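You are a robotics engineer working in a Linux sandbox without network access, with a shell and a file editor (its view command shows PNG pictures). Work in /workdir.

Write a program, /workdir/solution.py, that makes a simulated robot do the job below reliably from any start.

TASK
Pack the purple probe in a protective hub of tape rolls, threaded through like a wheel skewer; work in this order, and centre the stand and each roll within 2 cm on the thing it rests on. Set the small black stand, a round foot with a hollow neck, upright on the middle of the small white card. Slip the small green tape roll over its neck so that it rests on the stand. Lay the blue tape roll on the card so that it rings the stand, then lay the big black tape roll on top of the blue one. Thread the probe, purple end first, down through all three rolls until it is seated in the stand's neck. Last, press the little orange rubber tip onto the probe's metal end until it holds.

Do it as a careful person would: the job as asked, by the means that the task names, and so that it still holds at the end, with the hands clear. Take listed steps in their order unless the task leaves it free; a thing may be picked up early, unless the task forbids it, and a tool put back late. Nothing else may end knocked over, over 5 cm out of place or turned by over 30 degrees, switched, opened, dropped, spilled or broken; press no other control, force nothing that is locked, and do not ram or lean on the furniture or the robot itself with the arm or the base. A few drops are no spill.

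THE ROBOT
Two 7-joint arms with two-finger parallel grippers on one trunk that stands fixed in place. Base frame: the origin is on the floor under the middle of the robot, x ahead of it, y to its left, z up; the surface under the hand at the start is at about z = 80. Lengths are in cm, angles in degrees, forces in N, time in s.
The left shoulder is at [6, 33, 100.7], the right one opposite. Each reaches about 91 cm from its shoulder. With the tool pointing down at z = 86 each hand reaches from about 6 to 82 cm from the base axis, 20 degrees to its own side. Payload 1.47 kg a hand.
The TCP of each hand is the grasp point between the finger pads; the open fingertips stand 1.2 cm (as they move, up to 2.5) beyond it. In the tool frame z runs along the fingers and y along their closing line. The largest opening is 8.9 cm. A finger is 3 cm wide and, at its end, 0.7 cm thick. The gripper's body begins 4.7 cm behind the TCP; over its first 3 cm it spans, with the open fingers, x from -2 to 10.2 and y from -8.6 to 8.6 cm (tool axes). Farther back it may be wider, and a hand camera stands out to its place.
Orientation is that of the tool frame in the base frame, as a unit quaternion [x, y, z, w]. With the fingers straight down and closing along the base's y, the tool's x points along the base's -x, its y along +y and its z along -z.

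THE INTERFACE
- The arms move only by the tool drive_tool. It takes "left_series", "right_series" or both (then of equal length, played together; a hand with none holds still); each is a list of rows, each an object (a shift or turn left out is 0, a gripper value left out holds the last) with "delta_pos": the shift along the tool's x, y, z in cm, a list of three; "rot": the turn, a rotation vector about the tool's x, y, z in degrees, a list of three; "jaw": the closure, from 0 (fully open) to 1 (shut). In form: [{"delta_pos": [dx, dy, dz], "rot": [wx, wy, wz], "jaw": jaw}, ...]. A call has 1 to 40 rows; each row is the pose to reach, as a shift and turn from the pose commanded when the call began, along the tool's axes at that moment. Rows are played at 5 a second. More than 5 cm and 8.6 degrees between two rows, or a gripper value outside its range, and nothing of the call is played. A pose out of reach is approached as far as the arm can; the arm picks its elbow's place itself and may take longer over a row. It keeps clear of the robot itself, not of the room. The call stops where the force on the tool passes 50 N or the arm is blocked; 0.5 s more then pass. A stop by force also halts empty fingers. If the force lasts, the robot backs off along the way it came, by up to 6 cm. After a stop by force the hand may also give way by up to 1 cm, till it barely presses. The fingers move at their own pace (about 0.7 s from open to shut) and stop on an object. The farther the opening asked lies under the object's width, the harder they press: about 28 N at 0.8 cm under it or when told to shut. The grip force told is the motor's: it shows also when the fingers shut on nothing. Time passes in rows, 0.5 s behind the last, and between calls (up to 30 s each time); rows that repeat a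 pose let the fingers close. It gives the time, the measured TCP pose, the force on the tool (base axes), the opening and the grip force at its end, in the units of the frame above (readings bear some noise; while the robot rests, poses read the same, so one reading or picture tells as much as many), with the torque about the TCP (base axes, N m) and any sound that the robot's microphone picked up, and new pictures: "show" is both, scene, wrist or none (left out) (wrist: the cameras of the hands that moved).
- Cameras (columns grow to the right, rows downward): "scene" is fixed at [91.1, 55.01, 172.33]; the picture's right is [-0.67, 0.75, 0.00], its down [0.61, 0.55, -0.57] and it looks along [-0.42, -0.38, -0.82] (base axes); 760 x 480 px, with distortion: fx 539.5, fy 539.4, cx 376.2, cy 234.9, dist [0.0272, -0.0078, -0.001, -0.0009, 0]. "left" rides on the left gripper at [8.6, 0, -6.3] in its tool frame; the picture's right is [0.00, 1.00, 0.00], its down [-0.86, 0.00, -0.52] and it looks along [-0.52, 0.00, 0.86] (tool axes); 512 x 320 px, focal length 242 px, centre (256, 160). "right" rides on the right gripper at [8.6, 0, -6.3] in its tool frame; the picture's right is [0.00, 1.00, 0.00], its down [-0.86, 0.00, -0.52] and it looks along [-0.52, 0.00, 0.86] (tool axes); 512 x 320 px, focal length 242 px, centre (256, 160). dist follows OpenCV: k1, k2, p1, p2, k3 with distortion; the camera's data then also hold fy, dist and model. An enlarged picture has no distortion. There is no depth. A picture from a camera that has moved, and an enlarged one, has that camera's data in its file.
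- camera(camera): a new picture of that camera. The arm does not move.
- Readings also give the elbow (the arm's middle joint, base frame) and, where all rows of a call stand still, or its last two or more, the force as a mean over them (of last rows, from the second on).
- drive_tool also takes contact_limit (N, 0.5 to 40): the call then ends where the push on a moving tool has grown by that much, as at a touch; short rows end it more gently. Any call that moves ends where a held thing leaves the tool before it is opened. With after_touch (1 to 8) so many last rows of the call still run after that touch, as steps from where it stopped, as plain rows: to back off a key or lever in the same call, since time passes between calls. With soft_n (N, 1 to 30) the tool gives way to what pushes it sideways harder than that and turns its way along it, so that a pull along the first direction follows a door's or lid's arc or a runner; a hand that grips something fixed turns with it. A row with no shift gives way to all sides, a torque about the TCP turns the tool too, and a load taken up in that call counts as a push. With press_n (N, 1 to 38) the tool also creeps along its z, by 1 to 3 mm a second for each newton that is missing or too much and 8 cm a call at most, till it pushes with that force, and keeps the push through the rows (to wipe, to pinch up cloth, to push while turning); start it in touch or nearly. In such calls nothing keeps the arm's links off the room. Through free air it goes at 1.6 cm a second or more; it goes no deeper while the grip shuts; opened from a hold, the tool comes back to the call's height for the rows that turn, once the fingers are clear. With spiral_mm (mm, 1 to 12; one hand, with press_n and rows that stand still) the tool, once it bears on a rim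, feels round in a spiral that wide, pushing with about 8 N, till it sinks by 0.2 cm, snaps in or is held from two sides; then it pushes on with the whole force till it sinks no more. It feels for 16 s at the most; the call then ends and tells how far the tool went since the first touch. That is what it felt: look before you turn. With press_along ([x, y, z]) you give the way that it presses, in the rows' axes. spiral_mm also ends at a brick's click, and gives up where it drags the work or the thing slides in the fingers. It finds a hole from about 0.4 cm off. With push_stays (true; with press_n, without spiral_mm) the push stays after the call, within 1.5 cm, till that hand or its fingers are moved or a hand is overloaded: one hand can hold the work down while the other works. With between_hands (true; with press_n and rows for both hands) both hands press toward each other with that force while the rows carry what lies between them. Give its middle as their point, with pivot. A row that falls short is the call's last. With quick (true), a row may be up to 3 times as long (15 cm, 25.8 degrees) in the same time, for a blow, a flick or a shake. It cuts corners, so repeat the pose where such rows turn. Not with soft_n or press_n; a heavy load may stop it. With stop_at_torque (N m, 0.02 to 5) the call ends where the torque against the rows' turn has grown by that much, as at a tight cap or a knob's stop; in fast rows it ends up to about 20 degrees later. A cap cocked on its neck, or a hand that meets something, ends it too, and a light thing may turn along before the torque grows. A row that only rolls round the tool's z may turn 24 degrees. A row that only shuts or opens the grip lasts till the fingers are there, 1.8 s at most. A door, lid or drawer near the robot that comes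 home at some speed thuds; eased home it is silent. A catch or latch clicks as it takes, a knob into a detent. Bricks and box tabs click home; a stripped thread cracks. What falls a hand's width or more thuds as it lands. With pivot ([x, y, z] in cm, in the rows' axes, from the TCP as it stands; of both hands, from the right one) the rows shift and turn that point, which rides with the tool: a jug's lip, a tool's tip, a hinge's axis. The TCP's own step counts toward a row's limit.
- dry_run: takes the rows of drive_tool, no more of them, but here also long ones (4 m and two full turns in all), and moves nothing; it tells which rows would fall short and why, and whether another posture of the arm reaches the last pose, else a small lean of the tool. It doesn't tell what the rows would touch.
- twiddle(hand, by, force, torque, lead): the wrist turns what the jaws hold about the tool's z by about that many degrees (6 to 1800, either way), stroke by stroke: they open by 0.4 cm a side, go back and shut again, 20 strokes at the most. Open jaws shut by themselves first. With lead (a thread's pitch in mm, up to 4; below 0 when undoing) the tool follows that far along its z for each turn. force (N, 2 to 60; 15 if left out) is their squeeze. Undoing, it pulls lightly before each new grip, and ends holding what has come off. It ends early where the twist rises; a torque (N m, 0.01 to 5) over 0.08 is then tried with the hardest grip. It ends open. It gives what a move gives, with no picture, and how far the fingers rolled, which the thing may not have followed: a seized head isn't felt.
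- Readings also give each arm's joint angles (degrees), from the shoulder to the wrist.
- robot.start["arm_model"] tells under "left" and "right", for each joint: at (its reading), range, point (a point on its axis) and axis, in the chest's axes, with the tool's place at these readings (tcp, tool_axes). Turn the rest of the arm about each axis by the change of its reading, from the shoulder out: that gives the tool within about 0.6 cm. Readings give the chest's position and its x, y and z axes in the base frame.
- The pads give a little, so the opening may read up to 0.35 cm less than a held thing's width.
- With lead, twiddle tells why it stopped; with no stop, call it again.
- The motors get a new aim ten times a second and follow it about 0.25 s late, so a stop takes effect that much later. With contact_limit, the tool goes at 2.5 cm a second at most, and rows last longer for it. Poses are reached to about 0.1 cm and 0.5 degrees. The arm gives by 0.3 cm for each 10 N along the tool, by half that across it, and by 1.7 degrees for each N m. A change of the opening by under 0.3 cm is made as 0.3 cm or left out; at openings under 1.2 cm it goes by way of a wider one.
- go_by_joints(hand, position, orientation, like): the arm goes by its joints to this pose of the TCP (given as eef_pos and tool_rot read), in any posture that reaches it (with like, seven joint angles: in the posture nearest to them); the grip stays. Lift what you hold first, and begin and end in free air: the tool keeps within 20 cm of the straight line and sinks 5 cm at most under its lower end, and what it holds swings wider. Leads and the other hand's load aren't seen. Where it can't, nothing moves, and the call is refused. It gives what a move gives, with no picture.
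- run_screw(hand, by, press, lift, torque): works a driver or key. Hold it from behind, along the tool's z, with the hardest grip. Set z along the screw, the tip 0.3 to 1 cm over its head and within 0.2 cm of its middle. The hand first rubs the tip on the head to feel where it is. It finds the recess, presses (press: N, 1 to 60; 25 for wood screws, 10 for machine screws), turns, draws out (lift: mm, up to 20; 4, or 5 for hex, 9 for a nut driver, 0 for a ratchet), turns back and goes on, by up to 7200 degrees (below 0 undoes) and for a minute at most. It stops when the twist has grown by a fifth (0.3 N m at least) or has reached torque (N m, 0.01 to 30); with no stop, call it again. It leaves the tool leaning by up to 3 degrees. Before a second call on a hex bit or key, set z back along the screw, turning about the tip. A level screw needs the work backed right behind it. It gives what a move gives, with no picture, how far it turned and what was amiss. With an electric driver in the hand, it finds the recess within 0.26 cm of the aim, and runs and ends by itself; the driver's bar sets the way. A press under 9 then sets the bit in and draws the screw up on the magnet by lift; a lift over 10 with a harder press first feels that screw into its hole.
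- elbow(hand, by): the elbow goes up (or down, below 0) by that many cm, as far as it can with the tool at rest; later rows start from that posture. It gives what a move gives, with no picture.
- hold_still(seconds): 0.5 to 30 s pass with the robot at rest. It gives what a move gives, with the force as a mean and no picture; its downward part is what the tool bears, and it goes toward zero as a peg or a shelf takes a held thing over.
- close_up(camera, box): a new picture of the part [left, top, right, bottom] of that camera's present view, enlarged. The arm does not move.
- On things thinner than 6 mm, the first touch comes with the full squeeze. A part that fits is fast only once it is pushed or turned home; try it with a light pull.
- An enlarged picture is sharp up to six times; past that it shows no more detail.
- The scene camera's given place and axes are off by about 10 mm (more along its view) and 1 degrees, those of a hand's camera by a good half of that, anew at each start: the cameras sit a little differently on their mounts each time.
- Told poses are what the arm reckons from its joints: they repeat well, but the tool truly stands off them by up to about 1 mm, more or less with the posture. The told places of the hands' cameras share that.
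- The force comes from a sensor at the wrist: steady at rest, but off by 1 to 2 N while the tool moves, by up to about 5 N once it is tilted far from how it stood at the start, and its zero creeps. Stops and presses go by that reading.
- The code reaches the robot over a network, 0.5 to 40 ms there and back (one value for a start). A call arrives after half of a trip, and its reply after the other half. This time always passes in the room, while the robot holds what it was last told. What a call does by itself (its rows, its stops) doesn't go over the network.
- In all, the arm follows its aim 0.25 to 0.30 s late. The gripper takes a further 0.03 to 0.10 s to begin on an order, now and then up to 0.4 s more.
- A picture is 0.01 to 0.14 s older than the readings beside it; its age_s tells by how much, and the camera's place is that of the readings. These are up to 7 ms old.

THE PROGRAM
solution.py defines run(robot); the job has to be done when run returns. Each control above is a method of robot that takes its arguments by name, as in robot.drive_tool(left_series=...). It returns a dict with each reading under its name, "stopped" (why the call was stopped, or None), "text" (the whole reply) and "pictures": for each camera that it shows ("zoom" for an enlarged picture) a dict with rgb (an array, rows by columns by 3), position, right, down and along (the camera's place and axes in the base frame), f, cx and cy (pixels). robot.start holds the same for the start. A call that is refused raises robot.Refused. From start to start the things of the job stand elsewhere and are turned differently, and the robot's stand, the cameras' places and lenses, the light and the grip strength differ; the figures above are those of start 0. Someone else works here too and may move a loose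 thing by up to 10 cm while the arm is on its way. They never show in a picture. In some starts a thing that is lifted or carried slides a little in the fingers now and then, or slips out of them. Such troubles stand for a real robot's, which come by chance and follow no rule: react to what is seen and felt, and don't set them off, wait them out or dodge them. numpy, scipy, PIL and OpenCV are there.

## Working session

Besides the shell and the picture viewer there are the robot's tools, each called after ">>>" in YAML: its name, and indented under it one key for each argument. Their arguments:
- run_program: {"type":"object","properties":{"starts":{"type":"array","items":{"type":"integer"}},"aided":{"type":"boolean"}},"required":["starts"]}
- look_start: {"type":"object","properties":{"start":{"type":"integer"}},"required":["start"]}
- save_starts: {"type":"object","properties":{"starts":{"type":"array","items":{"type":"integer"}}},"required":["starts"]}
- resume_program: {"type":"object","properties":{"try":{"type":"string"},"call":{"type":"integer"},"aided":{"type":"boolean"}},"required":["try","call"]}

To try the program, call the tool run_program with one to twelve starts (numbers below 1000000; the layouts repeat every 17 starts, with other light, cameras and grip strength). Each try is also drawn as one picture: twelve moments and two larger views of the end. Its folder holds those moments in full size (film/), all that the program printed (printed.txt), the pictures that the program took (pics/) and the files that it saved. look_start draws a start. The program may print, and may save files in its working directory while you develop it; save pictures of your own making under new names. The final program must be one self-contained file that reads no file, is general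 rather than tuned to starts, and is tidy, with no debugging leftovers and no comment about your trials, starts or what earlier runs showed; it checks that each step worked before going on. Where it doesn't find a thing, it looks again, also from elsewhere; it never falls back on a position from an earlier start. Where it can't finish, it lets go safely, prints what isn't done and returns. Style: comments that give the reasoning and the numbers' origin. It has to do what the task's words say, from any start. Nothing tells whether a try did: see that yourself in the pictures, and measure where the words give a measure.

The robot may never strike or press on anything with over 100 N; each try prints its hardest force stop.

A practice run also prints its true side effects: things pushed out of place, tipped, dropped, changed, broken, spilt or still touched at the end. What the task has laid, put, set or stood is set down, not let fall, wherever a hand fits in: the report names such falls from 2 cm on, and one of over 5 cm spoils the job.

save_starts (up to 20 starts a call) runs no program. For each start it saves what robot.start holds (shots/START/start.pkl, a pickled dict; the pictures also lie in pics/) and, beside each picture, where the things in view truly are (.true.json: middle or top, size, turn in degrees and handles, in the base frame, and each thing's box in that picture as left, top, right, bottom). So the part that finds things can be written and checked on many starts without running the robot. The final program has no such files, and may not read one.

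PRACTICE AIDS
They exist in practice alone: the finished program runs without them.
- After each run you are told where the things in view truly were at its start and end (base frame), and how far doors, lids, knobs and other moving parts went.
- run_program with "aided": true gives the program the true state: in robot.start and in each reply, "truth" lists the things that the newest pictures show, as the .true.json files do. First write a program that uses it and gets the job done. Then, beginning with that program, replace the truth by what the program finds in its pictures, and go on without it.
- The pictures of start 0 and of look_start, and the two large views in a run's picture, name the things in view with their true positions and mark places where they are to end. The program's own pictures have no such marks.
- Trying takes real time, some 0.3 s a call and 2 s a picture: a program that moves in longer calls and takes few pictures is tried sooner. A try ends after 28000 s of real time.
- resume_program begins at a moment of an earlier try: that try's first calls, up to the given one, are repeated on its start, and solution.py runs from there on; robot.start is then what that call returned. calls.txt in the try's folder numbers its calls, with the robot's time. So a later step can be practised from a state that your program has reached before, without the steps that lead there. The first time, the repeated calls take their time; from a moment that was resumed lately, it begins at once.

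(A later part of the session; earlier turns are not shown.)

```bash
cd /workdir; ls; ls dev dev/src; wc dev/src/*; cat dev/src/a_geometry.py dev/src/b_things.py dev/src/c_vision.py
```

```text
dev
pics
runs
shots
solution.py
start0
dev:
__pycache__
base.py
build.py
core.py
drop.json
ed.py
hook.py
lg.sh
mont.py
motion.py
rect.py
refit.py
show.py
src
src_016
t_cal.py
t_plan.py
t_seed.py
t_tip.py
t_tip2.py
tools.py
x_1.py
x_drop.py
x_noise.py
x_twist.py

dev/src:
a_geometry.py
b_things.py
c_vision.py
d_spot.py
e_arm.py
f_cell.py
g_job.py
  120   470  3586 dev/src/a_geometry.py
  151  1217  8195 dev/src/b_things.py
  161   985  8020 dev/src/c_vision.py
  131   873  6939 dev/src/d_spot.py
  225  1232 10376 dev/src/e_arm.py
  312  2102 17028 dev/src/f_cell.py
  454  2790 22935 dev/src/g_job.py
 1554  9669 77079 total
"""Pack the touch probe in a hub of tape rolls.

Every thing is found by fitting its outline to camera pictures. Each step of the job is a loop:
look, take the thing, look at it in the fingers, measure where it goes, set it down by feel, and
look whether it is there. Lengths are in cm, angles in degrees, forces in N.
"""
from contextlib import suppress
from itertools import product

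import cv2
import numpy as np
from scipy.optimize import least_squares
from scipy.spatial.transform import Rotation

# ---------------------------------------------------------------------------- geometry

X, _, UP = np.eye(3)
TOOL_DOWN = np.diag([-1.0, 1.0, -1.0])


def rot(vector):
    return cv2.Rodrigues(np.radians(np.asarray(vector, float)))[0]


def rotvec(R):
    return Rotation.from_matrix(R).as_rotvec(degrees=True)


def norm(v):
    return np.linalg.norm(v, axis=-1)


def unit(v):
    return v / np.maximum(norm(v), 1e-9)[..., None]


def wrap(angle):
    return (angle + 180) % 360 - 180


def heading(v):
    return np.degrees(np.arctan2(v[1], v[0]))


def angle(a, b):
    return np.degrees(np.arctan2(norm(np.cross(a, b)), a @ b))


def swing(a, b):
    """The shortest turn that takes direction a to direction b."""
    return rot(unit(np.cross(a, b)) * angle(a, b))


def attitude(yaw, tilt=0.0):
    """Fingers down, then tilted about their closing line; above 0 the camera comes out on top."""
    return rot([0, 0, yaw]) @ TOOL_DOWN @ rot([0, tilt, 0])


def yaw_and_lean(R):
    """Split a tool orientation into attitude(yaw) and the rotation vector that follows it."""
    plumb = swing(R[:, 2], -UP) @ R
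    return heading(plumb[:, 1]) - 90, rotvec(plumb.T @ R)


class Pose:
    """A place and an orientation. A thing's pose has its origin under it and z along its axis."""

    def __init__(self, p=(0, 0, 0), R=np.eye(3)):
        self.p, self.R = np.array(p, float), R

    def __matmul__(self, other):
        return Pose(self.to_world(other.p), self.R @ other.R)

    def __add__(self, shift):
        return Pose(self.p + shift, self.R)

    @property
    def axis(self):
        return self.R[:, 2]

    @property
    def inverse(self):
        return Pose(-self.p @ self.R, self.R.T)

    def along(self, distance):
        return self.p + distance * self.axis

    def to_world(self, points):
        return points @ self.R.T + self.p

    def to_local(self, points):
        return (points - self.p) @ self.R


def laid_flat(pose, z):
    """The pose set upright on level z."""
    return Pose([*pose.p[:2], z], rot([0, 0, heading(pose.R[:, 0])]))


class Solid:
    """Boxes (two corners) and tubes about z (bottom, top, inner and outer radius) in one frame."""

    def __init__(self, boxes=(), tubes=()):
        self.boxes, self.tubes = [np.array(box, float) for box in boxes], tubes

    def distance(self, points):
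        """How far each point lies outside; below 0 inside."""
        r, h = np.hypot(points[..., 0], points[..., 1]), points[..., 2]
        gaps = [np.maximum(low - points, points - high) for low, high in self.boxes]
        gaps += [np.stack([np.maximum(h0 - h, h - h1), np.maximum(r0 - r if r0 else -r1, r - r1)], -1)
                 for h0, h1, r0, r1 in self.tubes]
        return np.min([norm(np.maximum(g, 0)) + np.minimum(g.max(-1), 0) for g in gaps], axis=0)


def turned(profile, count=64):
    """Points on the circles of a turned part, from (height, radius) pairs."""
    a = np.linspace(0, 2 * np.pi, count, endpoint=False)
    return np.vstack([np.c_[r * np.cos(a), r * np.sin(a), np.full(count, h)] for h, r in profile])


# ---------------------------------------------------------------------------- the things

# What stands out at an outline, from white-balanced red, green and blue. The glossy purple barrel
# darkens toward its edges, so its shade is a ratio.
SHADES = {
    "light": lambda r, g, b: (r + g + b) / 3,
    "dark": lambda r, g, b: -(r + g + b) / 3,
    "core": lambda r, g, b: r,
    "hole": lambda r, g, b: -r,
    "green": lambda r, g, b: g - (r + b) / 2,
    "blue": lambda r, g, b: b - r,
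    "purple": lambda r, g, b: 50 * np.tanh(6 * (np.minimum(r, b) - g) / (r + g + b + 30)),
    "bare": lambda r, g, b: -SHADES["purple"](r, g, b),
    "orange": lambda r, g, b: 0.4 * r - b,
}

# Hues that mark a thing from afar, as ratios, so that they hold in any brightness.
HUES = {
    "purple": lambda r, g, b: np.minimum(r, b) > 1.25 * g + 4,
    "orange": lambda r, g, b: (r > 1.35 * g + 4) & (g > 1.25 * b),
    "green": lambda r, g, b: g > 1.15 * np.maximum(r, b) + 3,
    "blue": lambda r, g, b: (b > 1.5 * r + 4) & (g > r),
    "cardboard": lambda r, g, b: (r > g) & (r < 1.35 * g) & (g > 1.15 * b + 3),
    "red": lambda r, g, b: (r > 2 * g + 10) & (g < 1.25 * b + 5),
}


BARREL = 9.2  # length of the probe's purple part


class Outline:
    """The convex hull of some points of a thing, as it appears in a picture.

    That shade is higher inside it; with the shade None it may be lighter or darker than what is
    around it. Below the height `root` it merges with the next part and shows no edge. An outline
    that is often faint has a `weight` under 1.
    """

    def __init__(self, points, shade, root=-1.0, weight=1.0):
        self.points, self.shade, self.root, self.weight = points, shade, root, weight


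class Grip:
    """A way to take a thing: the pads meet it `height` up its axis and `offset` beside it, where it
    is `width` thick. The fingers come at it opened to `opening`, at one of the `tilts` from its axis.
    A `makeshift` grip only serves to move the thing out of a tight place."""

    def __init__(self, height, width, opening, offset=0.0, tilts=(0,), makeshift=False):
        self.height, self.width, self.opening = height, width, opening
        self.offset, self.tilts, self.makeshift = offset, tilts, makeshift


class Thing:
    """A thing's shape, and where it is.

    It is picked out from afar by its `hue` or by its `rings`, circles on its top, each of which is
    (radius, shade, weight).
    """

    def __init__(self, name, solid, outlines, rings=(), hue=None, grips=()):
        self.name, self.solid, self.outlines = name, solid, outlines
        self.rings, self.hue, self.grips = rings, hue, grips
        self.points = np.vstack([outline.points for outline in outlines])
        self.height = self.points[:, 2].max()
        self.radius = norm(self.points[:, :2]).max()
        self.skin = turned([(h, r) for h0, h1, _, r in solid.tubes
                            for h in np.linspace(h0, h1, int(h1 - h0) + 2)], 20) if solid.tubes else None
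        self.pose = None  # None while its place is not known
        self.last_place = None

    def middle(self, pose=None):
        return (pose or self.pose).along(self.height / 2)

    def top(self):
        return self.pose.along(self.height)

    def about(self, middle, axis):
        return Pose(middle - self.height / 2 * axis, swing(UP, axis))

    def lose(self, pose=None):
        """Give up its pose, but keep where to begin the search."""
        self.last_place, self.pose = self.middle(pose), None


def tape_roll(name, height, bore, radius, shade, *grips):
    core = bore + 0.31
    outlines = [Outline(turned([(height, bore)]), "hole"), Outline(turned([(height, core)]), "core"),
                Outline(turned([(0, radius), (height, radius)]), shade)]
    # Only the want of blue outside its core tells the black roll from the blue one.
    tape = [(radius, shade, 1), (core, shade, -1)] if shade else [(core, "blue", 1)]
    return Thing(name, Solid(tubes=[(0, height, bore, radius)]), outlines,
                 [(bore, "hole", 1), (core, "core", 1)] + tape, shade or "cardboard", grips)


def make_things():
    """The sizes were measured on the parts; the card is a 5 x 3 inch index card."""
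    corners = np.array([[x, y, 0.1] for x in (-6.36, 6.36) for y in (-3.82, 3.82)])
    card = Thing("card", Solid(boxes=[[(-6.35, -3.81, 0), (6.35, 3.81, 0.1)]]), [Outline(corners, "light")])
    # The stand may be near the turntable or at arm's length, so the hand may lean in to it.
    stand = Thing("stand", Solid(tubes=[(0, 1.0, 0, 3.4), (1.0, 5.5, 1.0, 1.35)]),
                  [Outline(turned([(5.5, 0.99)]), "dark"),
                   Outline(turned([(1.4, 1.34), (5.42, 1.34), (5.5, 1.26)]), None, root=1.5),
                   Outline(turned([(0, 3.39), (1.03, 3.39)]), None)],
                  [(1.0, "dark", 1)],
                  grips=[Grip(4.0, 2.7, 5.5, tilts=(0, -15, -25, -35)), Grip(4.0, 2.7, 5.5, tilts=(65,))])
    # A roll that has fallen may lean on the hub or stand on its rim, and is then taken aslant.
    aslant = dict(tilts=(20, -20, 45, -45), makeshift=True)
    # The second grip takes the green roll by what stands out over the blue one.
    green = tape_roll("green roll", 1.9, 1.72, 3.1, "green", Grip(1.65, 6.2, 8.9),
                      Grip(2.6, 6.2, 7.6, makeshift=True), Grip(1.9, 6.2, 8.9, **aslant))
    # The big rolls are wider than the hand opens and are taken by the wall. The blue one is held
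    # by its upper 0.7 cm only, since the inner finger can go no lower than the green roll's top.
    blue = tape_roll("blue roll", 2.5, 3.79, 5.6, "blue",
                     Grip(2.95, 2.05, 4.0, offset=4.55), Grip(2.6, 2.05, 4.0, offset=4.55, **aslant))
    black = tape_roll("black roll", 4.8, 3.78, 5.75, None,
                      Grip(3.45, 2.2, 4.2, offset=4.6), Grip(4.4, 2.2, 4.2, offset=4.6, **aslant))
    # The probe is held high on its barrel, which keeps the fingers over the rolls once it is seated,
    # and nearly crosswise: at a tilt of 49 the camera would see it end on.
    probe = Thing("probe", Solid(tubes=[(0, BARREL, 0, 0.8), (BARREL, 11.8, 0, 0.5), (11.8, 12.8, 0, 0.4)]),
                  [Outline(turned([(0, 0.72), (0.08, 0.795), (BARREL - 0.15, 0.795), (BARREL, 0.65)]), "purple"),
                   Outline(turned([(BARREL, 0.5)]), "bare", weight=0.5),
                   Outline(turned([(BARREL, 0.5), (11.75, 0.5), (12.68, 0.4), (12.8, 0.28)]), None,
                           root=BARREL + 0.1, weight=0.4)],
                  hue="purple",
                  grips=[Grip(8.1, 1.6, 4.0, tilts=(72, 65))]
                  + [Grip(height, width, width + 2.2, tilts=(90, 57, 123, -57, -123), makeshift=True)
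                     for height, width in ((7.5, 1.6), (11.0, 1.0), (2.5, 1.6))])
    dome = [(1.38 + 0.78 * np.sin(a), 0.1 + 0.7 * np.cos(a)) for a in np.linspace(0, np.pi / 2, 10)]
    tip = Thing("rubber tip", Solid(tubes=[(0, 1.6, 0, 0.8), (1.6, 2.15, 0, 0.3)]),
                [Outline(turned([(0, 0.78), (0.09, 0.8)] + dome), "orange")], hue="orange",
                grips=[Grip(1.45, 1.55, 3.5, tilts=(0, -15, -25)), Grip(0.8, 1.55, 3.5, tilts=(65, 57))])
    return card, stand, green, blue, black, probe, tip


# What is built onto the bench, measured from the point of the bench top under the red stop knob:
# the knob, its control box, the turntable with its frame and test piece, the meter, the weights,
# the sample bars, and whatever stands farther back.
KNOB_HEIGHT = 8.6
FIXTURES = [
    (Solid(tubes=[(0, 9.6, 0, 2.2)],
           boxes=[[(-7.8, -3.4, 0), (9.2, 21.6, 6.0)], [(-3, 3, 0), (9.2, 21.6, 7.2)],
                  [(3.7, -35, 0), (20, -15, 1.5)], [(7.5, -31, 0), (18, -19, 17)],
                  [(-8.3, -69.5, 0), (7, -48.9, 6.0)], [(-5.5, -68, 0), (7, -50, 7.2)],
                  [(-8, -98, 0), (-2.5, -74.5, 7.5)], [(-7, 27.5, 0), (3, 62, 4.5)],
                  [(18, -120, 0), (60, 80, 40)]]), Pose()),
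    (Solid(tubes=[(9.8, 12, 0, 11.2)]), Pose([11.1, -24.9, 0])),
]
# Spots on the open part of the bench, whose front edge is 40 cm before the knob.
FREE_SPOTS = np.array([(x, y, 0.0) for x in range(-31, -10, 3) for y in range(-78, 22, 3)])


# ---------------------------------------------------------------------------- seeing


def white_balance(rgb):
    """Gains that make the picture's commonest hue, the grey of bench and floor, neutral."""
    pixels = rgb.reshape(-1, 3).astype(np.float32)
    pixels = pixels[(pixels.min(1) > 25) & (pixels.max(1) < 200)]
    return 1 / np.median(pixels / pixels.mean(1, keepdims=True), axis=0)


class Camera:
    """A pinhole camera, whose frame has the picture's right, down and along as axes.

    `blockers` are the solids that may hide things from it, each with its pose.
    """

    def __init__(self, pose, picture, blockers=()):
        self.pose, self.blockers = pose, blockers
        self.focal = picture["f"]
        self.centre = np.array([picture["cx"], picture["cy"]]) - 0.5
        self.size = np.array(picture["rgb"].shape[1::-1])

    def project(self, points):
        local = self.pose.to_local(points)
        return self.centre + self.focal * local[..., :2] / np.maximum(local[..., 2:], 0.5)

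    def scale(self, points):
        """Pixels per cm at these points."""
        return self.focal / np.maximum(self.pose.to_local(points)[..., 2], 0.5)

    def rays(self, pixels):
        flat = (pixels - self.centre) / self.focal
        return np.concatenate([flat, np.ones_like(flat[..., :1])], -1) @ self.pose.R.T

    def on_level(self, pixels, z):
        rays = self.rays(pixels)
        return self.pose.p + rays * (z - self.pose.p[2]) / np.minimum(rays[..., 2:], -1e-3)

    def shows(self, points, thing, pose, alone=False):
        """Which of these points of a thing at that pose lie in the picture with nothing in front;
        `alone` leaves all other things out."""
        pixels = self.project(points)
        steps = np.geomspace(0.1, 0.8 * norm(self.pose.p - points[0]), 60)[:, None]
        sight = points[:, None] + unit(self.pose.p - points)[:, None] * steps
        shown = np.all((pixels > 3) & (pixels < self.size - 4), axis=-1)
        shown &= thing.solid.distance(pose.to_local(sight)).min(1) > -0.06
        for solid, place in self.blockers:
            if solid is not thing.solid and not alone:
                shown &= solid.distance(place.to_local(sight)).min(1) > 0.03
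        return shown


def told_pose(picture):
    axes = np.column_stack([picture[name] for name in ("right", "down", "along")])
    return Pose(picture["position"], Rotation.from_matrix(axes).as_matrix())


class View(Camera):
    """A picture with its camera; `mount` is where the camera truly is, seen from its told pose."""

    def __init__(self, picture, gains, mount=Pose(), blockers=()):
        self.told = told_pose(picture)
        super().__init__(self.told @ mount, picture, blockers)
        self.rgb = picture["rgb"].astype(np.float32) * gains
        self.shades = {}

    def shade(self, name):
        """That shade over the whole picture, and the grain of its slope."""
        if name not in self.shades:
            image = cv2.GaussianBlur(SHADES[name](*cv2.split(self.rgb)), (0, 0), 0.8)
            self.shades[name] = image, 0.15 + 1.5 * np.median(np.abs(np.diff(image)))
        return self.shades[name]


def sample(image, pixels):
    return cv2.remap(image, pixels.astype(np.float32), None, cv2.INTER_LINEAR,
                     borderMode=cv2.BORDER_REPLICATE)


def trace(view, points, count=72):
    """Places spread evenly round the hull of the points as seen, and its outward normals."""
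    hull = points[cv2.convexHull(view.project(points).astype(np.float32), returnPoints=False)[:, 0]]
    hull = np.vstack([hull, hull[:1]])
    steps = np.diff(view.project(hull), axis=0)
    run = np.r_[0, np.cumsum(norm(steps))]
    at = (np.arange(count) + 0.5) * run[-1] / count
    side = np.clip(np.searchsorted(run, at) - 1, 0, max(len(steps) - 1, 0))
    places = np.column_stack([np.interp(at, run, coordinate) for coordinate in hull.T])
    return places, unit(steps[side])[:, ::-1] * [1, -1]


def find_edges(thing, pose, view, reach):
    """Look up to `reach` to both sides of the thing's outlines for the steepest edge.

    Gives, for each place that is in view: the place, the normal of the plane through the camera
    and the edge, the pixels per cm there, how far the edge stands out of the grain (0 to 1), and
    the outline's weight.
    """
    found = []
    for outline in thing.outlines:
        places, normals = trace(view, pose.to_world(outline.points))
        shown = view.shows(places, thing, pose) & (pose.to_local(places)[:, 2] > outline.root)
        if not shown.any():
            continue
        places, normals = places[shown], normals[shown]
        image, grain = view.shade(outline.shade or "light")
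        pixels, scale, tangents = view.project(places), view.scale(places), normals[:, ::-1] * [1, -1]
        step = np.maximum(reach * scale / 14, 0.25)
        offsets = np.arange(-15, 16) * step[:, None]
        lines = pixels[:, None] + offsets[..., None] * normals[:, None]
        profile = np.mean([sample(image, lines + k * tangents[:, None]) for k in (-1.5, 0, 1.5)], axis=0)
        fall = (profile[:, :-2] - profile[:, 2:]) / np.minimum(2 * step, 2)[:, None]
        fall = np.maximum(fall, 0) if outline.shade else np.abs(fall)
        peak = np.argmax(fall * np.hanning(41)[6:-6], axis=1)[:, None]
        near = np.abs(np.arange(29) - peak) * step[:, None] <= np.maximum(step, 1.5)[:, None]
        height = np.take_along_axis(fall, peak, 1)
        crest = np.maximum(fall - 0.5 * height, 0) * near + 1e-9
        edge = pixels + normals * ((crest * offsets[:, 1:-1]).sum(1) / crest.sum(1))[:, None]
        planes = unit(np.cross(view.rays(edge), view.rays(edge + tangents)))
        clear = np.clip(height[:, 0] / grain / 2 - 0.75, 0, 1)
        found.append((places, planes, scale, clear, np.full(len(places), outline.weight)))
    return [np.concatenate(part) for part in zip(*found)] or [np.zeros((0, 3))] * 2 + [np.zeros(0)] * 3


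def fit(thing, seed, views, slack, reach=0.6, axes=np.eye(3)):
    """Move the thing from the seed pose till its outlines lie on the edges in the views.

    `slack` tells how far the seed may be off: three shifts and three turns about `axes`. Gives the
    pose, and the share of the outline in view that has an edge on it.
    """
    basis = np.kron(np.eye(2), axes) * np.r_[slack[:3], np.radians(slack[3:])]
    pivot, change, pose = thing.middle(seed), np.zeros(6), seed
    for width in np.geomspace(reach, 0.1, 6):
        edges = [find_edges(thing, pose, view, width) for view in views]
        places, planes, scale, clear, weight = (np.concatenate(part) for part in zip(*edges))
        if len(places) < 15 * len(views):
            return seed, 0.0
        eyes = np.concatenate([np.tile(view.pose.p, (len(e[0]), 1)) for view, e in zip(views, edges)])
        misses = np.sum(planes * (places - eyes), axis=1)
        slopes = np.c_[planes, np.cross(places - thing.middle(pose), planes)] @ basis
        misses -= slopes @ change
        tolerance = np.maximum(0.3 * width, 0.8 / scale)
        # Neighbouring places err together, so each counts as if it were 0.4 mm and a pixel off.
        trust = weight * clear / (0.04 ** 2 + 1 / scale ** 2)
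        for _ in range(4):
            weights = trust / (1 + ((misses + slopes @ change) / tolerance) ** 2) ** 2
            change = -np.linalg.solve(slopes.T * weights @ slopes + np.eye(6), slopes.T * weights @ misses)
        motion = basis @ change
        turn = rot(np.degrees(motion[3:]))
        pose = Pose(pivot + motion[:3] + turn @ (seed.p - pivot), turn @ seed.R)
    on_edge = np.abs(misses + slopes @ change) < np.maximum(0.06, 1 / scale)
    if norm(change) > 4:
        return seed, 0.0
    return pose, float(np.average(clear * on_edge, weights=weight))


def agreement(thing, pose, views):
    """The mean share over views from several places; the arm's errors shift each by some 0.1 cm."""
    return np.mean([fit(thing, pose, [view], [0.1, 0.1, 0.1, 0.3, 0.3, 0.3], 0.3)[1] for view in views])
```

```bash
cd /workdir; cat dev/src/d_spot.py dev/src/e_arm.py
```

```text
def level_grid(low, high, z, cell):
    xs, ys = np.meshgrid(np.arange(low[0], high[0], cell), np.arange(low[1], high[1], cell))
    return np.dstack([xs, ys, np.full_like(xs, z)])


def from_above(view, shade, grid):
    """A shade redrawn on a level grid, with grain 0 and no slope where the picture doesn't reach."""
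    pixels = view.project(grid)
    inside = np.all((pixels > 0) & (pixels < view.size - 1), axis=-1)
    if not inside.any():
        return np.zeros(inside.shape, np.float32), inside
    spacing = norm(grid[0, 1] - grid[0, 0]) * np.median(view.scale(grid[inside]))
    return sample(cv2.GaussianBlur(view.shade(shade)[0], (0, 0), 0.35 * spacing), pixels), inside


def downhill(image, floor):
    """Where the image falls off to, as x and y of a vector that is near 1 long if it is steep."""
    slopes = -np.array(np.gradient(image))[::-1]
    return slopes / (np.hypot(*slopes) + floor)


def ring_seeds(thing, view, low, high, z):
    """Upright poses on level z where the picture slopes the way of the thing's rings, best first."""
    cell, score = 0.2, 0
    grid = level_grid(low - thing.radius, high + thing.radius, z + thing.height, cell)
    for radius, shade, weight in thing.rings:
        image, inside = from_above(view, shade, grid)
        down_x, down_y = downhill(image, 1.5) * inside
        reach = int(radius / cell) + 2
        dy, dx = np.mgrid[-reach:reach + 1, -reach:reach + 1]
        band = np.maximum(1 - np.abs(np.hypot(dx, dy) - radius / cell), 0)
        band /= band.sum() * np.maximum(np.hypot(dx, dy), 1)
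        score += weight * (cv2.filter2D(down_x, -1, band * dx) + cv2.filter2D(down_y, -1, band * dy))
    peaks = (score == cv2.dilate(score, np.ones((11, 11)))) & (score > 0.25)
    seeds = [Pose(top - thing.height * UP) for top in grid[peaks][np.argsort(-score[peaks])[:60]]]
    return [seed for seed in seeds if view.shows(seed.to_world(thing.outlines[0].points), thing, seed).mean() > 0.4]


def outline_seeds(thing, view, place):
    """Poses of any tilt within 10 cm of the place that suit the picture's slopes, best first.

    Each attitude is drawn once and slid over the picture, which amounts to a turn about the camera.
    """
    span, found = int(10 * view.scale(place)), []
    slopes = {shade: np.pad(downhill(cv2.GaussianBlur(view.shade(shade or "light")[0], (0, 0), 1.5), 0.5),
                            ((0, 0), (span, span), (span, span)))
              for shade in (outline.shade for outline in thing.outlines)}
    for axis, rise in product(fan((0, 1), (20, 6), (40, 12), (60, 16), (80, 18), (112, 18)), (-1, 1.5, 4)):
        pose, falls = thing.about(place + rise * UP, axis), []
        for outline in thing.outlines:
            places, normals = trace(view, pose.to_world(outline.points), 24)
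            shown = view.shows(places, thing, pose, alone=True) & (pose.to_local(places)[:, 2] > outline.root)
            for (u, v), normal in zip(view.project(places[shown]).round().astype(int), normals[shown]):
                down_x, down_y = slopes[outline.shade][:, v:v + 2 * span:2, u:u + 2 * span:2]
                fall = float(normal[0]) * down_x + float(normal[1]) * down_y
                falls.append(fall if outline.shade else np.abs(fall) - 0.3)
        if falls:
            score = np.sum(falls, axis=0) / np.sqrt(len(falls))
            slide = 2 * np.array(np.unravel_index(score.argmax(), score.shape))[::-1] - span
            pixel = view.project(thing.middle(pose))
            turn = swing(view.rays(pixel), view.rays(pixel + slide))
            found.append((score.max(), Pose(view.pose.p, turn) @ (pose + -view.pose.p)))
    return [pose for _, pose in sorted(found, key=lambda item: -item[0])]


def patches(view, hue, z, least, most):
    """Patches of that hue with an area between the bounds, as points on level z, largest first."""
    mask = HUES[hue](*cv2.split(cv2.GaussianBlur(view.rgb, (0, 0), 0.8))).astype(np.uint8)
    count, labels = cv2.connectedComponents(cv2.morphologyEx(mask, cv2.MORPH_CLOSE, np.ones((3, 3))))
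    found = []
    for label in np.flatnonzero(np.bincount(labels.ravel(), minlength=count)[1:] > 12) + 1:
        points = view.on_level(np.argwhere(labels == label)[:, ::-1], z)
        area = np.sum(view.scale(points) ** -2.0)
        if least < area < most:
            found.append((area, points))
    return [points for _, points in sorted(found, key=lambda item: -item[0])]


def coloured(thing, view, z):
    """Patches of the thing's hue, from a tenth of its size as seen from the side to five times that."""
    side = 2 * thing.radius * thing.height
    return patches(view, thing.hue, z + thing.radius, 0.1 * side, 5 * side)


def probe_seeds(probe, view, z):
    """The probe lying along each purple patch, either way round, with its barrel on the patch."""
    seeds = []
    for points in coloured(probe, view, z):
        middle = points.mean(0)
        line = np.linalg.svd(points - middle, full_matrices=False)[2][0]
        for axis in (line, -line):
            ends = np.percentile((points - middle) @ axis, [0.5, 99.5])
            seeds.append(probe.about(middle + (ends.mean() + (probe.height - BARREL) / 2) * axis, axis))
    return seeds


def fan(*cones):
    """Directions spread round cones about the upright, each given as (tilt, count)."""
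    return [rot([0, 0, 360 * k / count]) @ rot([0, tilt, 0]) @ UP for tilt, count in cones for k in range(count)]


def meeting_point(views, bundles, guess):
    """Where the views' bundles of rays meet; the guess decides what they leave open."""
    across = [np.eye(3) - np.outer(ray, ray) for ray in (unit(rays.mean(0)) for rays in bundles)]
    return np.linalg.solve(sum(across) + 0.002 * np.eye(3),
                           sum(a @ view.pose.p for a, view in zip(across, views)) + 0.002 * guess)


def common_line(bundles):
    """The direction of a rod: each bundle of rays spans a plane that holds it."""
    planes = [np.linalg.svd(rays, full_matrices=False)[2][2] for rays in bundles]
    return np.linalg.svd(np.array(planes))[2][2]


def card_seeds(view, low, high, z):
    """Light rectangles of the card's size. The higher cuts part it from the floor behind it."""
    cell = 0.2
    grid = level_grid(low - 8, high + 8, z, cell)
    image, inside = from_above(view, "light", grid)
    seeds = []
    for cut in np.linspace(*np.percentile(image[inside], [20, 99.8]), 7)[2:-1] if inside.any() else []:
        white = (inside & (image > cut)).astype(np.uint8)
        for contour in cv2.findContours(white, cv2.RETR_EXTERNAL, cv2.CHAIN_APPROX_NONE)[0]:
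            middle, (length, width), turn = cv2.minAreaRect(contour)
            if length < width:
                length, width, turn = width, length, turn + 90
            if abs(length * cell - 12.7) < 1.2 and abs(width * cell - 7.6) < 1.2:
                seeds.append(Pose(grid[0, 0] + cell * np.r_[middle, 0], rot([0, 0, turn])))
    return seeds


# ---------------------------------------------------------------------------- the arms

OPEN = 8.9  # the largest opening


class Setback(Exception):
    """An attempt came to nothing; a fresh look may put it right."""


class NoRoom(Setback):
    """No hand gets at a place."""


def finger_reach(width):
    """How far the fingertips stand beyond the TCP; the linkage draws them back as it opens."""
    return np.interp(width, [1.8, 2.7, 4.4, 6.2, 7.6, OPEN], [2.5, 2.47, 2.37, 2.05, 1.7, 1.22])


def finger_boxes(width):
    """Pad, rib, link and knuckle of both fingers, in the tool frame."""
    y, z = width / 2, finger_reach(width)
    parts = [(y + 0.7, z - 0.8, z), (y + 1.3, z - 4.3, z - 0.8), (y + 3, z - 6.3, z - 3.8),
             (min(y + 5.3, 8.8), -10, z - 6.3)]
    return [[(-1.5, min(side * y, side * back), z0), (1.5, max(side * y, side * back), z1)]
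            for back, z0, z1 in parts for side in (1, -1)]


# Palm, motor housing, cable box and camera, in the tool frame.
BODY_BOXES = [[(-2.4, -5.3, -8), (2.4, 5.3, -4.7)], [(-4, -5.3, -24), (4, 5.3, -8)],
              [(-5.8, -1.5, -12.8), (-3.3, 1.5, -8.2)], [(2, -2.5, -10), (11.2, 2.5, -5)]]


def hand_skin(width):
    """Points about 1.5 cm apart on the surface of the hand."""
    skin = []
    for low, high in np.array(finger_boxes(width) + BODY_BOXES):
        lines = [np.linspace(a, b, int((b - a) // 1.8) + 2) for a, b in zip(low, high)]
        grid = np.stack(np.meshgrid(*lines), -1).reshape(-1, 3)
        skin.append(grid[np.any((grid == low) | (grid == high), axis=1)])
    return np.vstack(skin)


def between(start, goal, step, long_way=False):
    """Poses along a straight line, at most `step` and 7 degrees apart (a row allows 5 and 8.6)."""
    (yaw, lean), (goal_yaw, goal_lean) = yaw_and_lean(start.R), yaw_and_lean(goal.R)
    turn = wrap(goal_yaw - yaw)
    turn -= 360 * np.sign(turn) * long_way
    count = int(max(norm(goal.p - start.p) / step, np.hypot(turn, norm(goal_lean - lean)) / 7)) + 1
    return [Pose(start.p + t * (goal.p - start.p), attitude(yaw + t * turn) @ rot(lean + t * (goal_lean - lean)))
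            for t in np.arange(1, count + 1) / count]


class Arm:
    """One arm with its gripper and its camera."""

    def __init__(self, job, name):
        self.job, self.name, self.side = job, name, 1 if name == "left" else -1
        start = job.robot.start
        model, chest = start["arm_model"][name], np.array(start["chest position"])
        self.model_angles, self.limits = np.array(model["at"]), np.array(model["range"])
        self.model_points, self.model_axes = np.array(model["point"]) + chest, unit(np.array(model["axis"]))
        self.model_tool = Pose(model["tcp"] + chest, Rotation.from_matrix(np.transpose(model["tool_axes"])).as_matrix())
        self.lens = start["pictures"][name]
        self.gains = white_balance(self.lens["rgb"])
        self.camera_seat = self.pose.inverse @ told_pose(self.lens)
        self.mount = Pose()
        self.load = None  # the thing in the fingers
        self.grip = None  # how it was taken
        self.in_hand = None  # its pose in the tool frame

    def reading(self, name):
        return np.array(self.job.reply[f"{self.name}_{name}"], float)

    @property
    def pose(self):
        return Pose(self.reading("eef_pos"), Rotation.from_quat(self.reading("tool_rot")).as_matrix())

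    @property
    def carried(self):
        return self.pose @ self.in_hand

    @property
    def width(self):
        return float(self.reading("width"))

    # -- kinematics

    def forward(self, joints):
        """The tool's pose at these joint angles, and its motion per radian of each joint."""
        carried, points, axes = Pose(), [], []
        for point, axis, change in zip(self.model_points, self.model_axes, joints - self.model_angles):
            points.append(carried.to_world(point))
            axes.append(carried.R @ axis)
            turn = rot(axis * change)
            carried = carried @ Pose(point - turn @ point, turn)
        tool = carried @ self.model_tool
        return tool, np.c_[np.cross(axes, tool.p - np.array(points)), 20 * np.array(axes)].T

    def solve(self, pose, joints, free=range(7)):
        """The joint angles that reach the pose by the least change from these, or None.

        With all joints free this is how the arm itself follows rows.
        """
        joints, free = np.array(joints, float), list(free)
        for _ in range(25):
            tool, slopes = self.forward(joints)
            miss = np.r_[pose.p - tool.p, 20 * cv2.Rodrigues(pose.R @ tool.R.T)[0].ravel()]
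            if norm(miss) < 0.15:
                return joints
            slopes = slopes[:, free]
            change = np.degrees(np.linalg.solve(slopes.T @ slopes + np.eye(len(free)), slopes.T @ miss))
            joints[free] += change * min(1, 25 / np.abs(change).max())
        return None

    def posture(self, pose):
        """The joint angles that reach the pose with the elbow up (third joint at 0), or None."""
        bearing = heading(pose.along(-25) - self.model_points[0])
        roll = self.side * (yaw_and_lean(pose.R)[0] - bearing) - 180
        joints = self.solve(pose, [-self.side * bearing, 0, 0, 100, 0, 80, roll], free=[0, 1, 3, 4, 5, 6])
        return None if joints is None else wrap(joints)

    def strain(self, joints):
        """0 for an easy posture. It grows as the elbow straightens or folds tight, as the wrist
        straightens, and toward the ends of the joints' ranges."""
        if joints is None or np.any(np.abs(joints - self.limits.mean(1)) > np.diff(self.limits)[:, 0] / 2 - 3):
            return np.inf
        excess = [(55 - joints[3]) / 15, (joints[3] - 145) / 20, (35 - joints[5]) / 25, (joints[5] - 150) / 15,
                  (abs(joints[4]) - 100) / 40, (abs(joints[6]) - 125) / 25]
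        return float(np.sum(np.maximum(excess, 0) ** 2))

    def follow(self, path, joints=None):
        """The joint angles in which these rows would end, or None if the arm can't keep to them."""
        joints = self.reading("joint angles") if joints is None else joints
        for pose in path:
            joints = self.solve(pose, joints)
            if self.strain(joints) == np.inf:
                return None
        return joints

    # -- moving

    def drive(self, path, **options):
        """Play these poses as rows. Tells whether that went through without a stop."""
        for first in range(0, len(path), 40):
            base = self.pose.inverse
            rows = [{"delta_pos": (base @ pose).p.tolist(), "rot": rotvec((base @ pose).R).tolist()}
                    for pose in path[first:first + 40]]
            self.job.reply = self.job.robot.drive_tool(**{f"{self.name}_series": rows}, **options)
            self.check_load()
            if self.job.reply["stopped"]:
                return False
        return True

    def line(self, goal, step=1.5, **options):
        return self.drive(between(self.pose, goal, step), **options)

    def feel(self, goal, force):
        """Creep toward the goal till something pushes back that hard. Tells whether it did."""
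        return not self.line(goal, step=0.25, contact_limit=force)

    def line_up(self, goal):
        """A move lands only to 0.1 cm but is read to 0.01, so mend one that lands wide."""
        self.line(goal)
        for _ in range(3):
            miss = goal.p - self.pose.p
            if norm(miss[:2]) > 0.06:
                self.line(self.pose + 0.6 * miss)

    def swing_to(self, goal):
        """Go by the joints: into the posture with the elbow up, or else into any."""
        joints = self.posture(goal)
        for like in ([] if joints is None else [{"like": joints.tolist()}]) + [{}]:
            with suppress(self.job.robot.Refused):
                self.job.reply = self.job.robot.go_by_joints(
                    hand=self.name, position=goal.p.tolist(),
                    orientation=Rotation.from_matrix(goal.R).as_quat().tolist(), **like)
                return self.check_load()
        raise Setback(f"the {self.name} arm finds no way")

    def jaw(self, width):
        rows = [{"jaw": float(np.clip(1 - width / OPEN, 0, 1))}] * 2
        self.job.reply = self.job.robot.drive_tool(**{f"{self.name}_series": rows})

    def check_load(self):
        """Fingers that are told to shut close up as soon as their load is gone."""
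        if self.load and self.width < 0.6 * self.grip.width:
            thing, self.load = self.load, None
            thing.lose(self.carried)
            self.jaw(self.grip.opening)
            raise Setback(f"the {thing.name} slipped out of the fingers")

    # -- seeing

    def own_blockers(self, tool):
        fingers = [(Solid(boxes=finger_boxes(self.width)), tool)]
        return fingers + ([(self.load.solid, tool @ self.in_hand)] if self.load else [])

    def camera(self, tool):
        """The hand's camera as it would be with the tool at that pose."""
        return Camera(tool @ self.camera_seat @ self.mount, self.lens, self.own_blockers(tool) + self.job.solids())

    def aimed_at(self, point, R, distance, off_axis=25.0):
        """The tool pose that puts the point that far from the camera, and that many degrees from
        the fingers' direction. The picture's middle is at 31, and the fingers begin at 39."""
        return Pose(point - R @ (self.camera_seat.p + distance * rot([0, -off_axis, 0]) @ UP), R)

    def snap(self, points=None):
        """A picture, enlarged around these points if any are given."""
        camera, robot = self.camera(self.pose), self.job.robot
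        zoom = 1
        if points is not None:
            pixels = np.clip(camera.project(points), 0, camera.size)
            low, high = pixels.min(0), pixels.max(0)
            margin = 0.7 * camera.scale(points.mean(0))
            zoom = min(6, (camera.size / (high - low + 2 * margin)).min())
        if zoom < 1.2:
            picture = robot.camera(camera=self.name)["pictures"][self.name]
        else:
            size = camera.size / zoom
            corner = np.clip((low + high - size) / 2, 0, camera.size - size)
            box = np.r_[corner, corner + size].round().astype(int).tolist()
            picture = robot.close_up(camera=self.name, box=box)["pictures"]["zoom"]
        return View(picture, self.gains, self.mount, camera.blockers)
```

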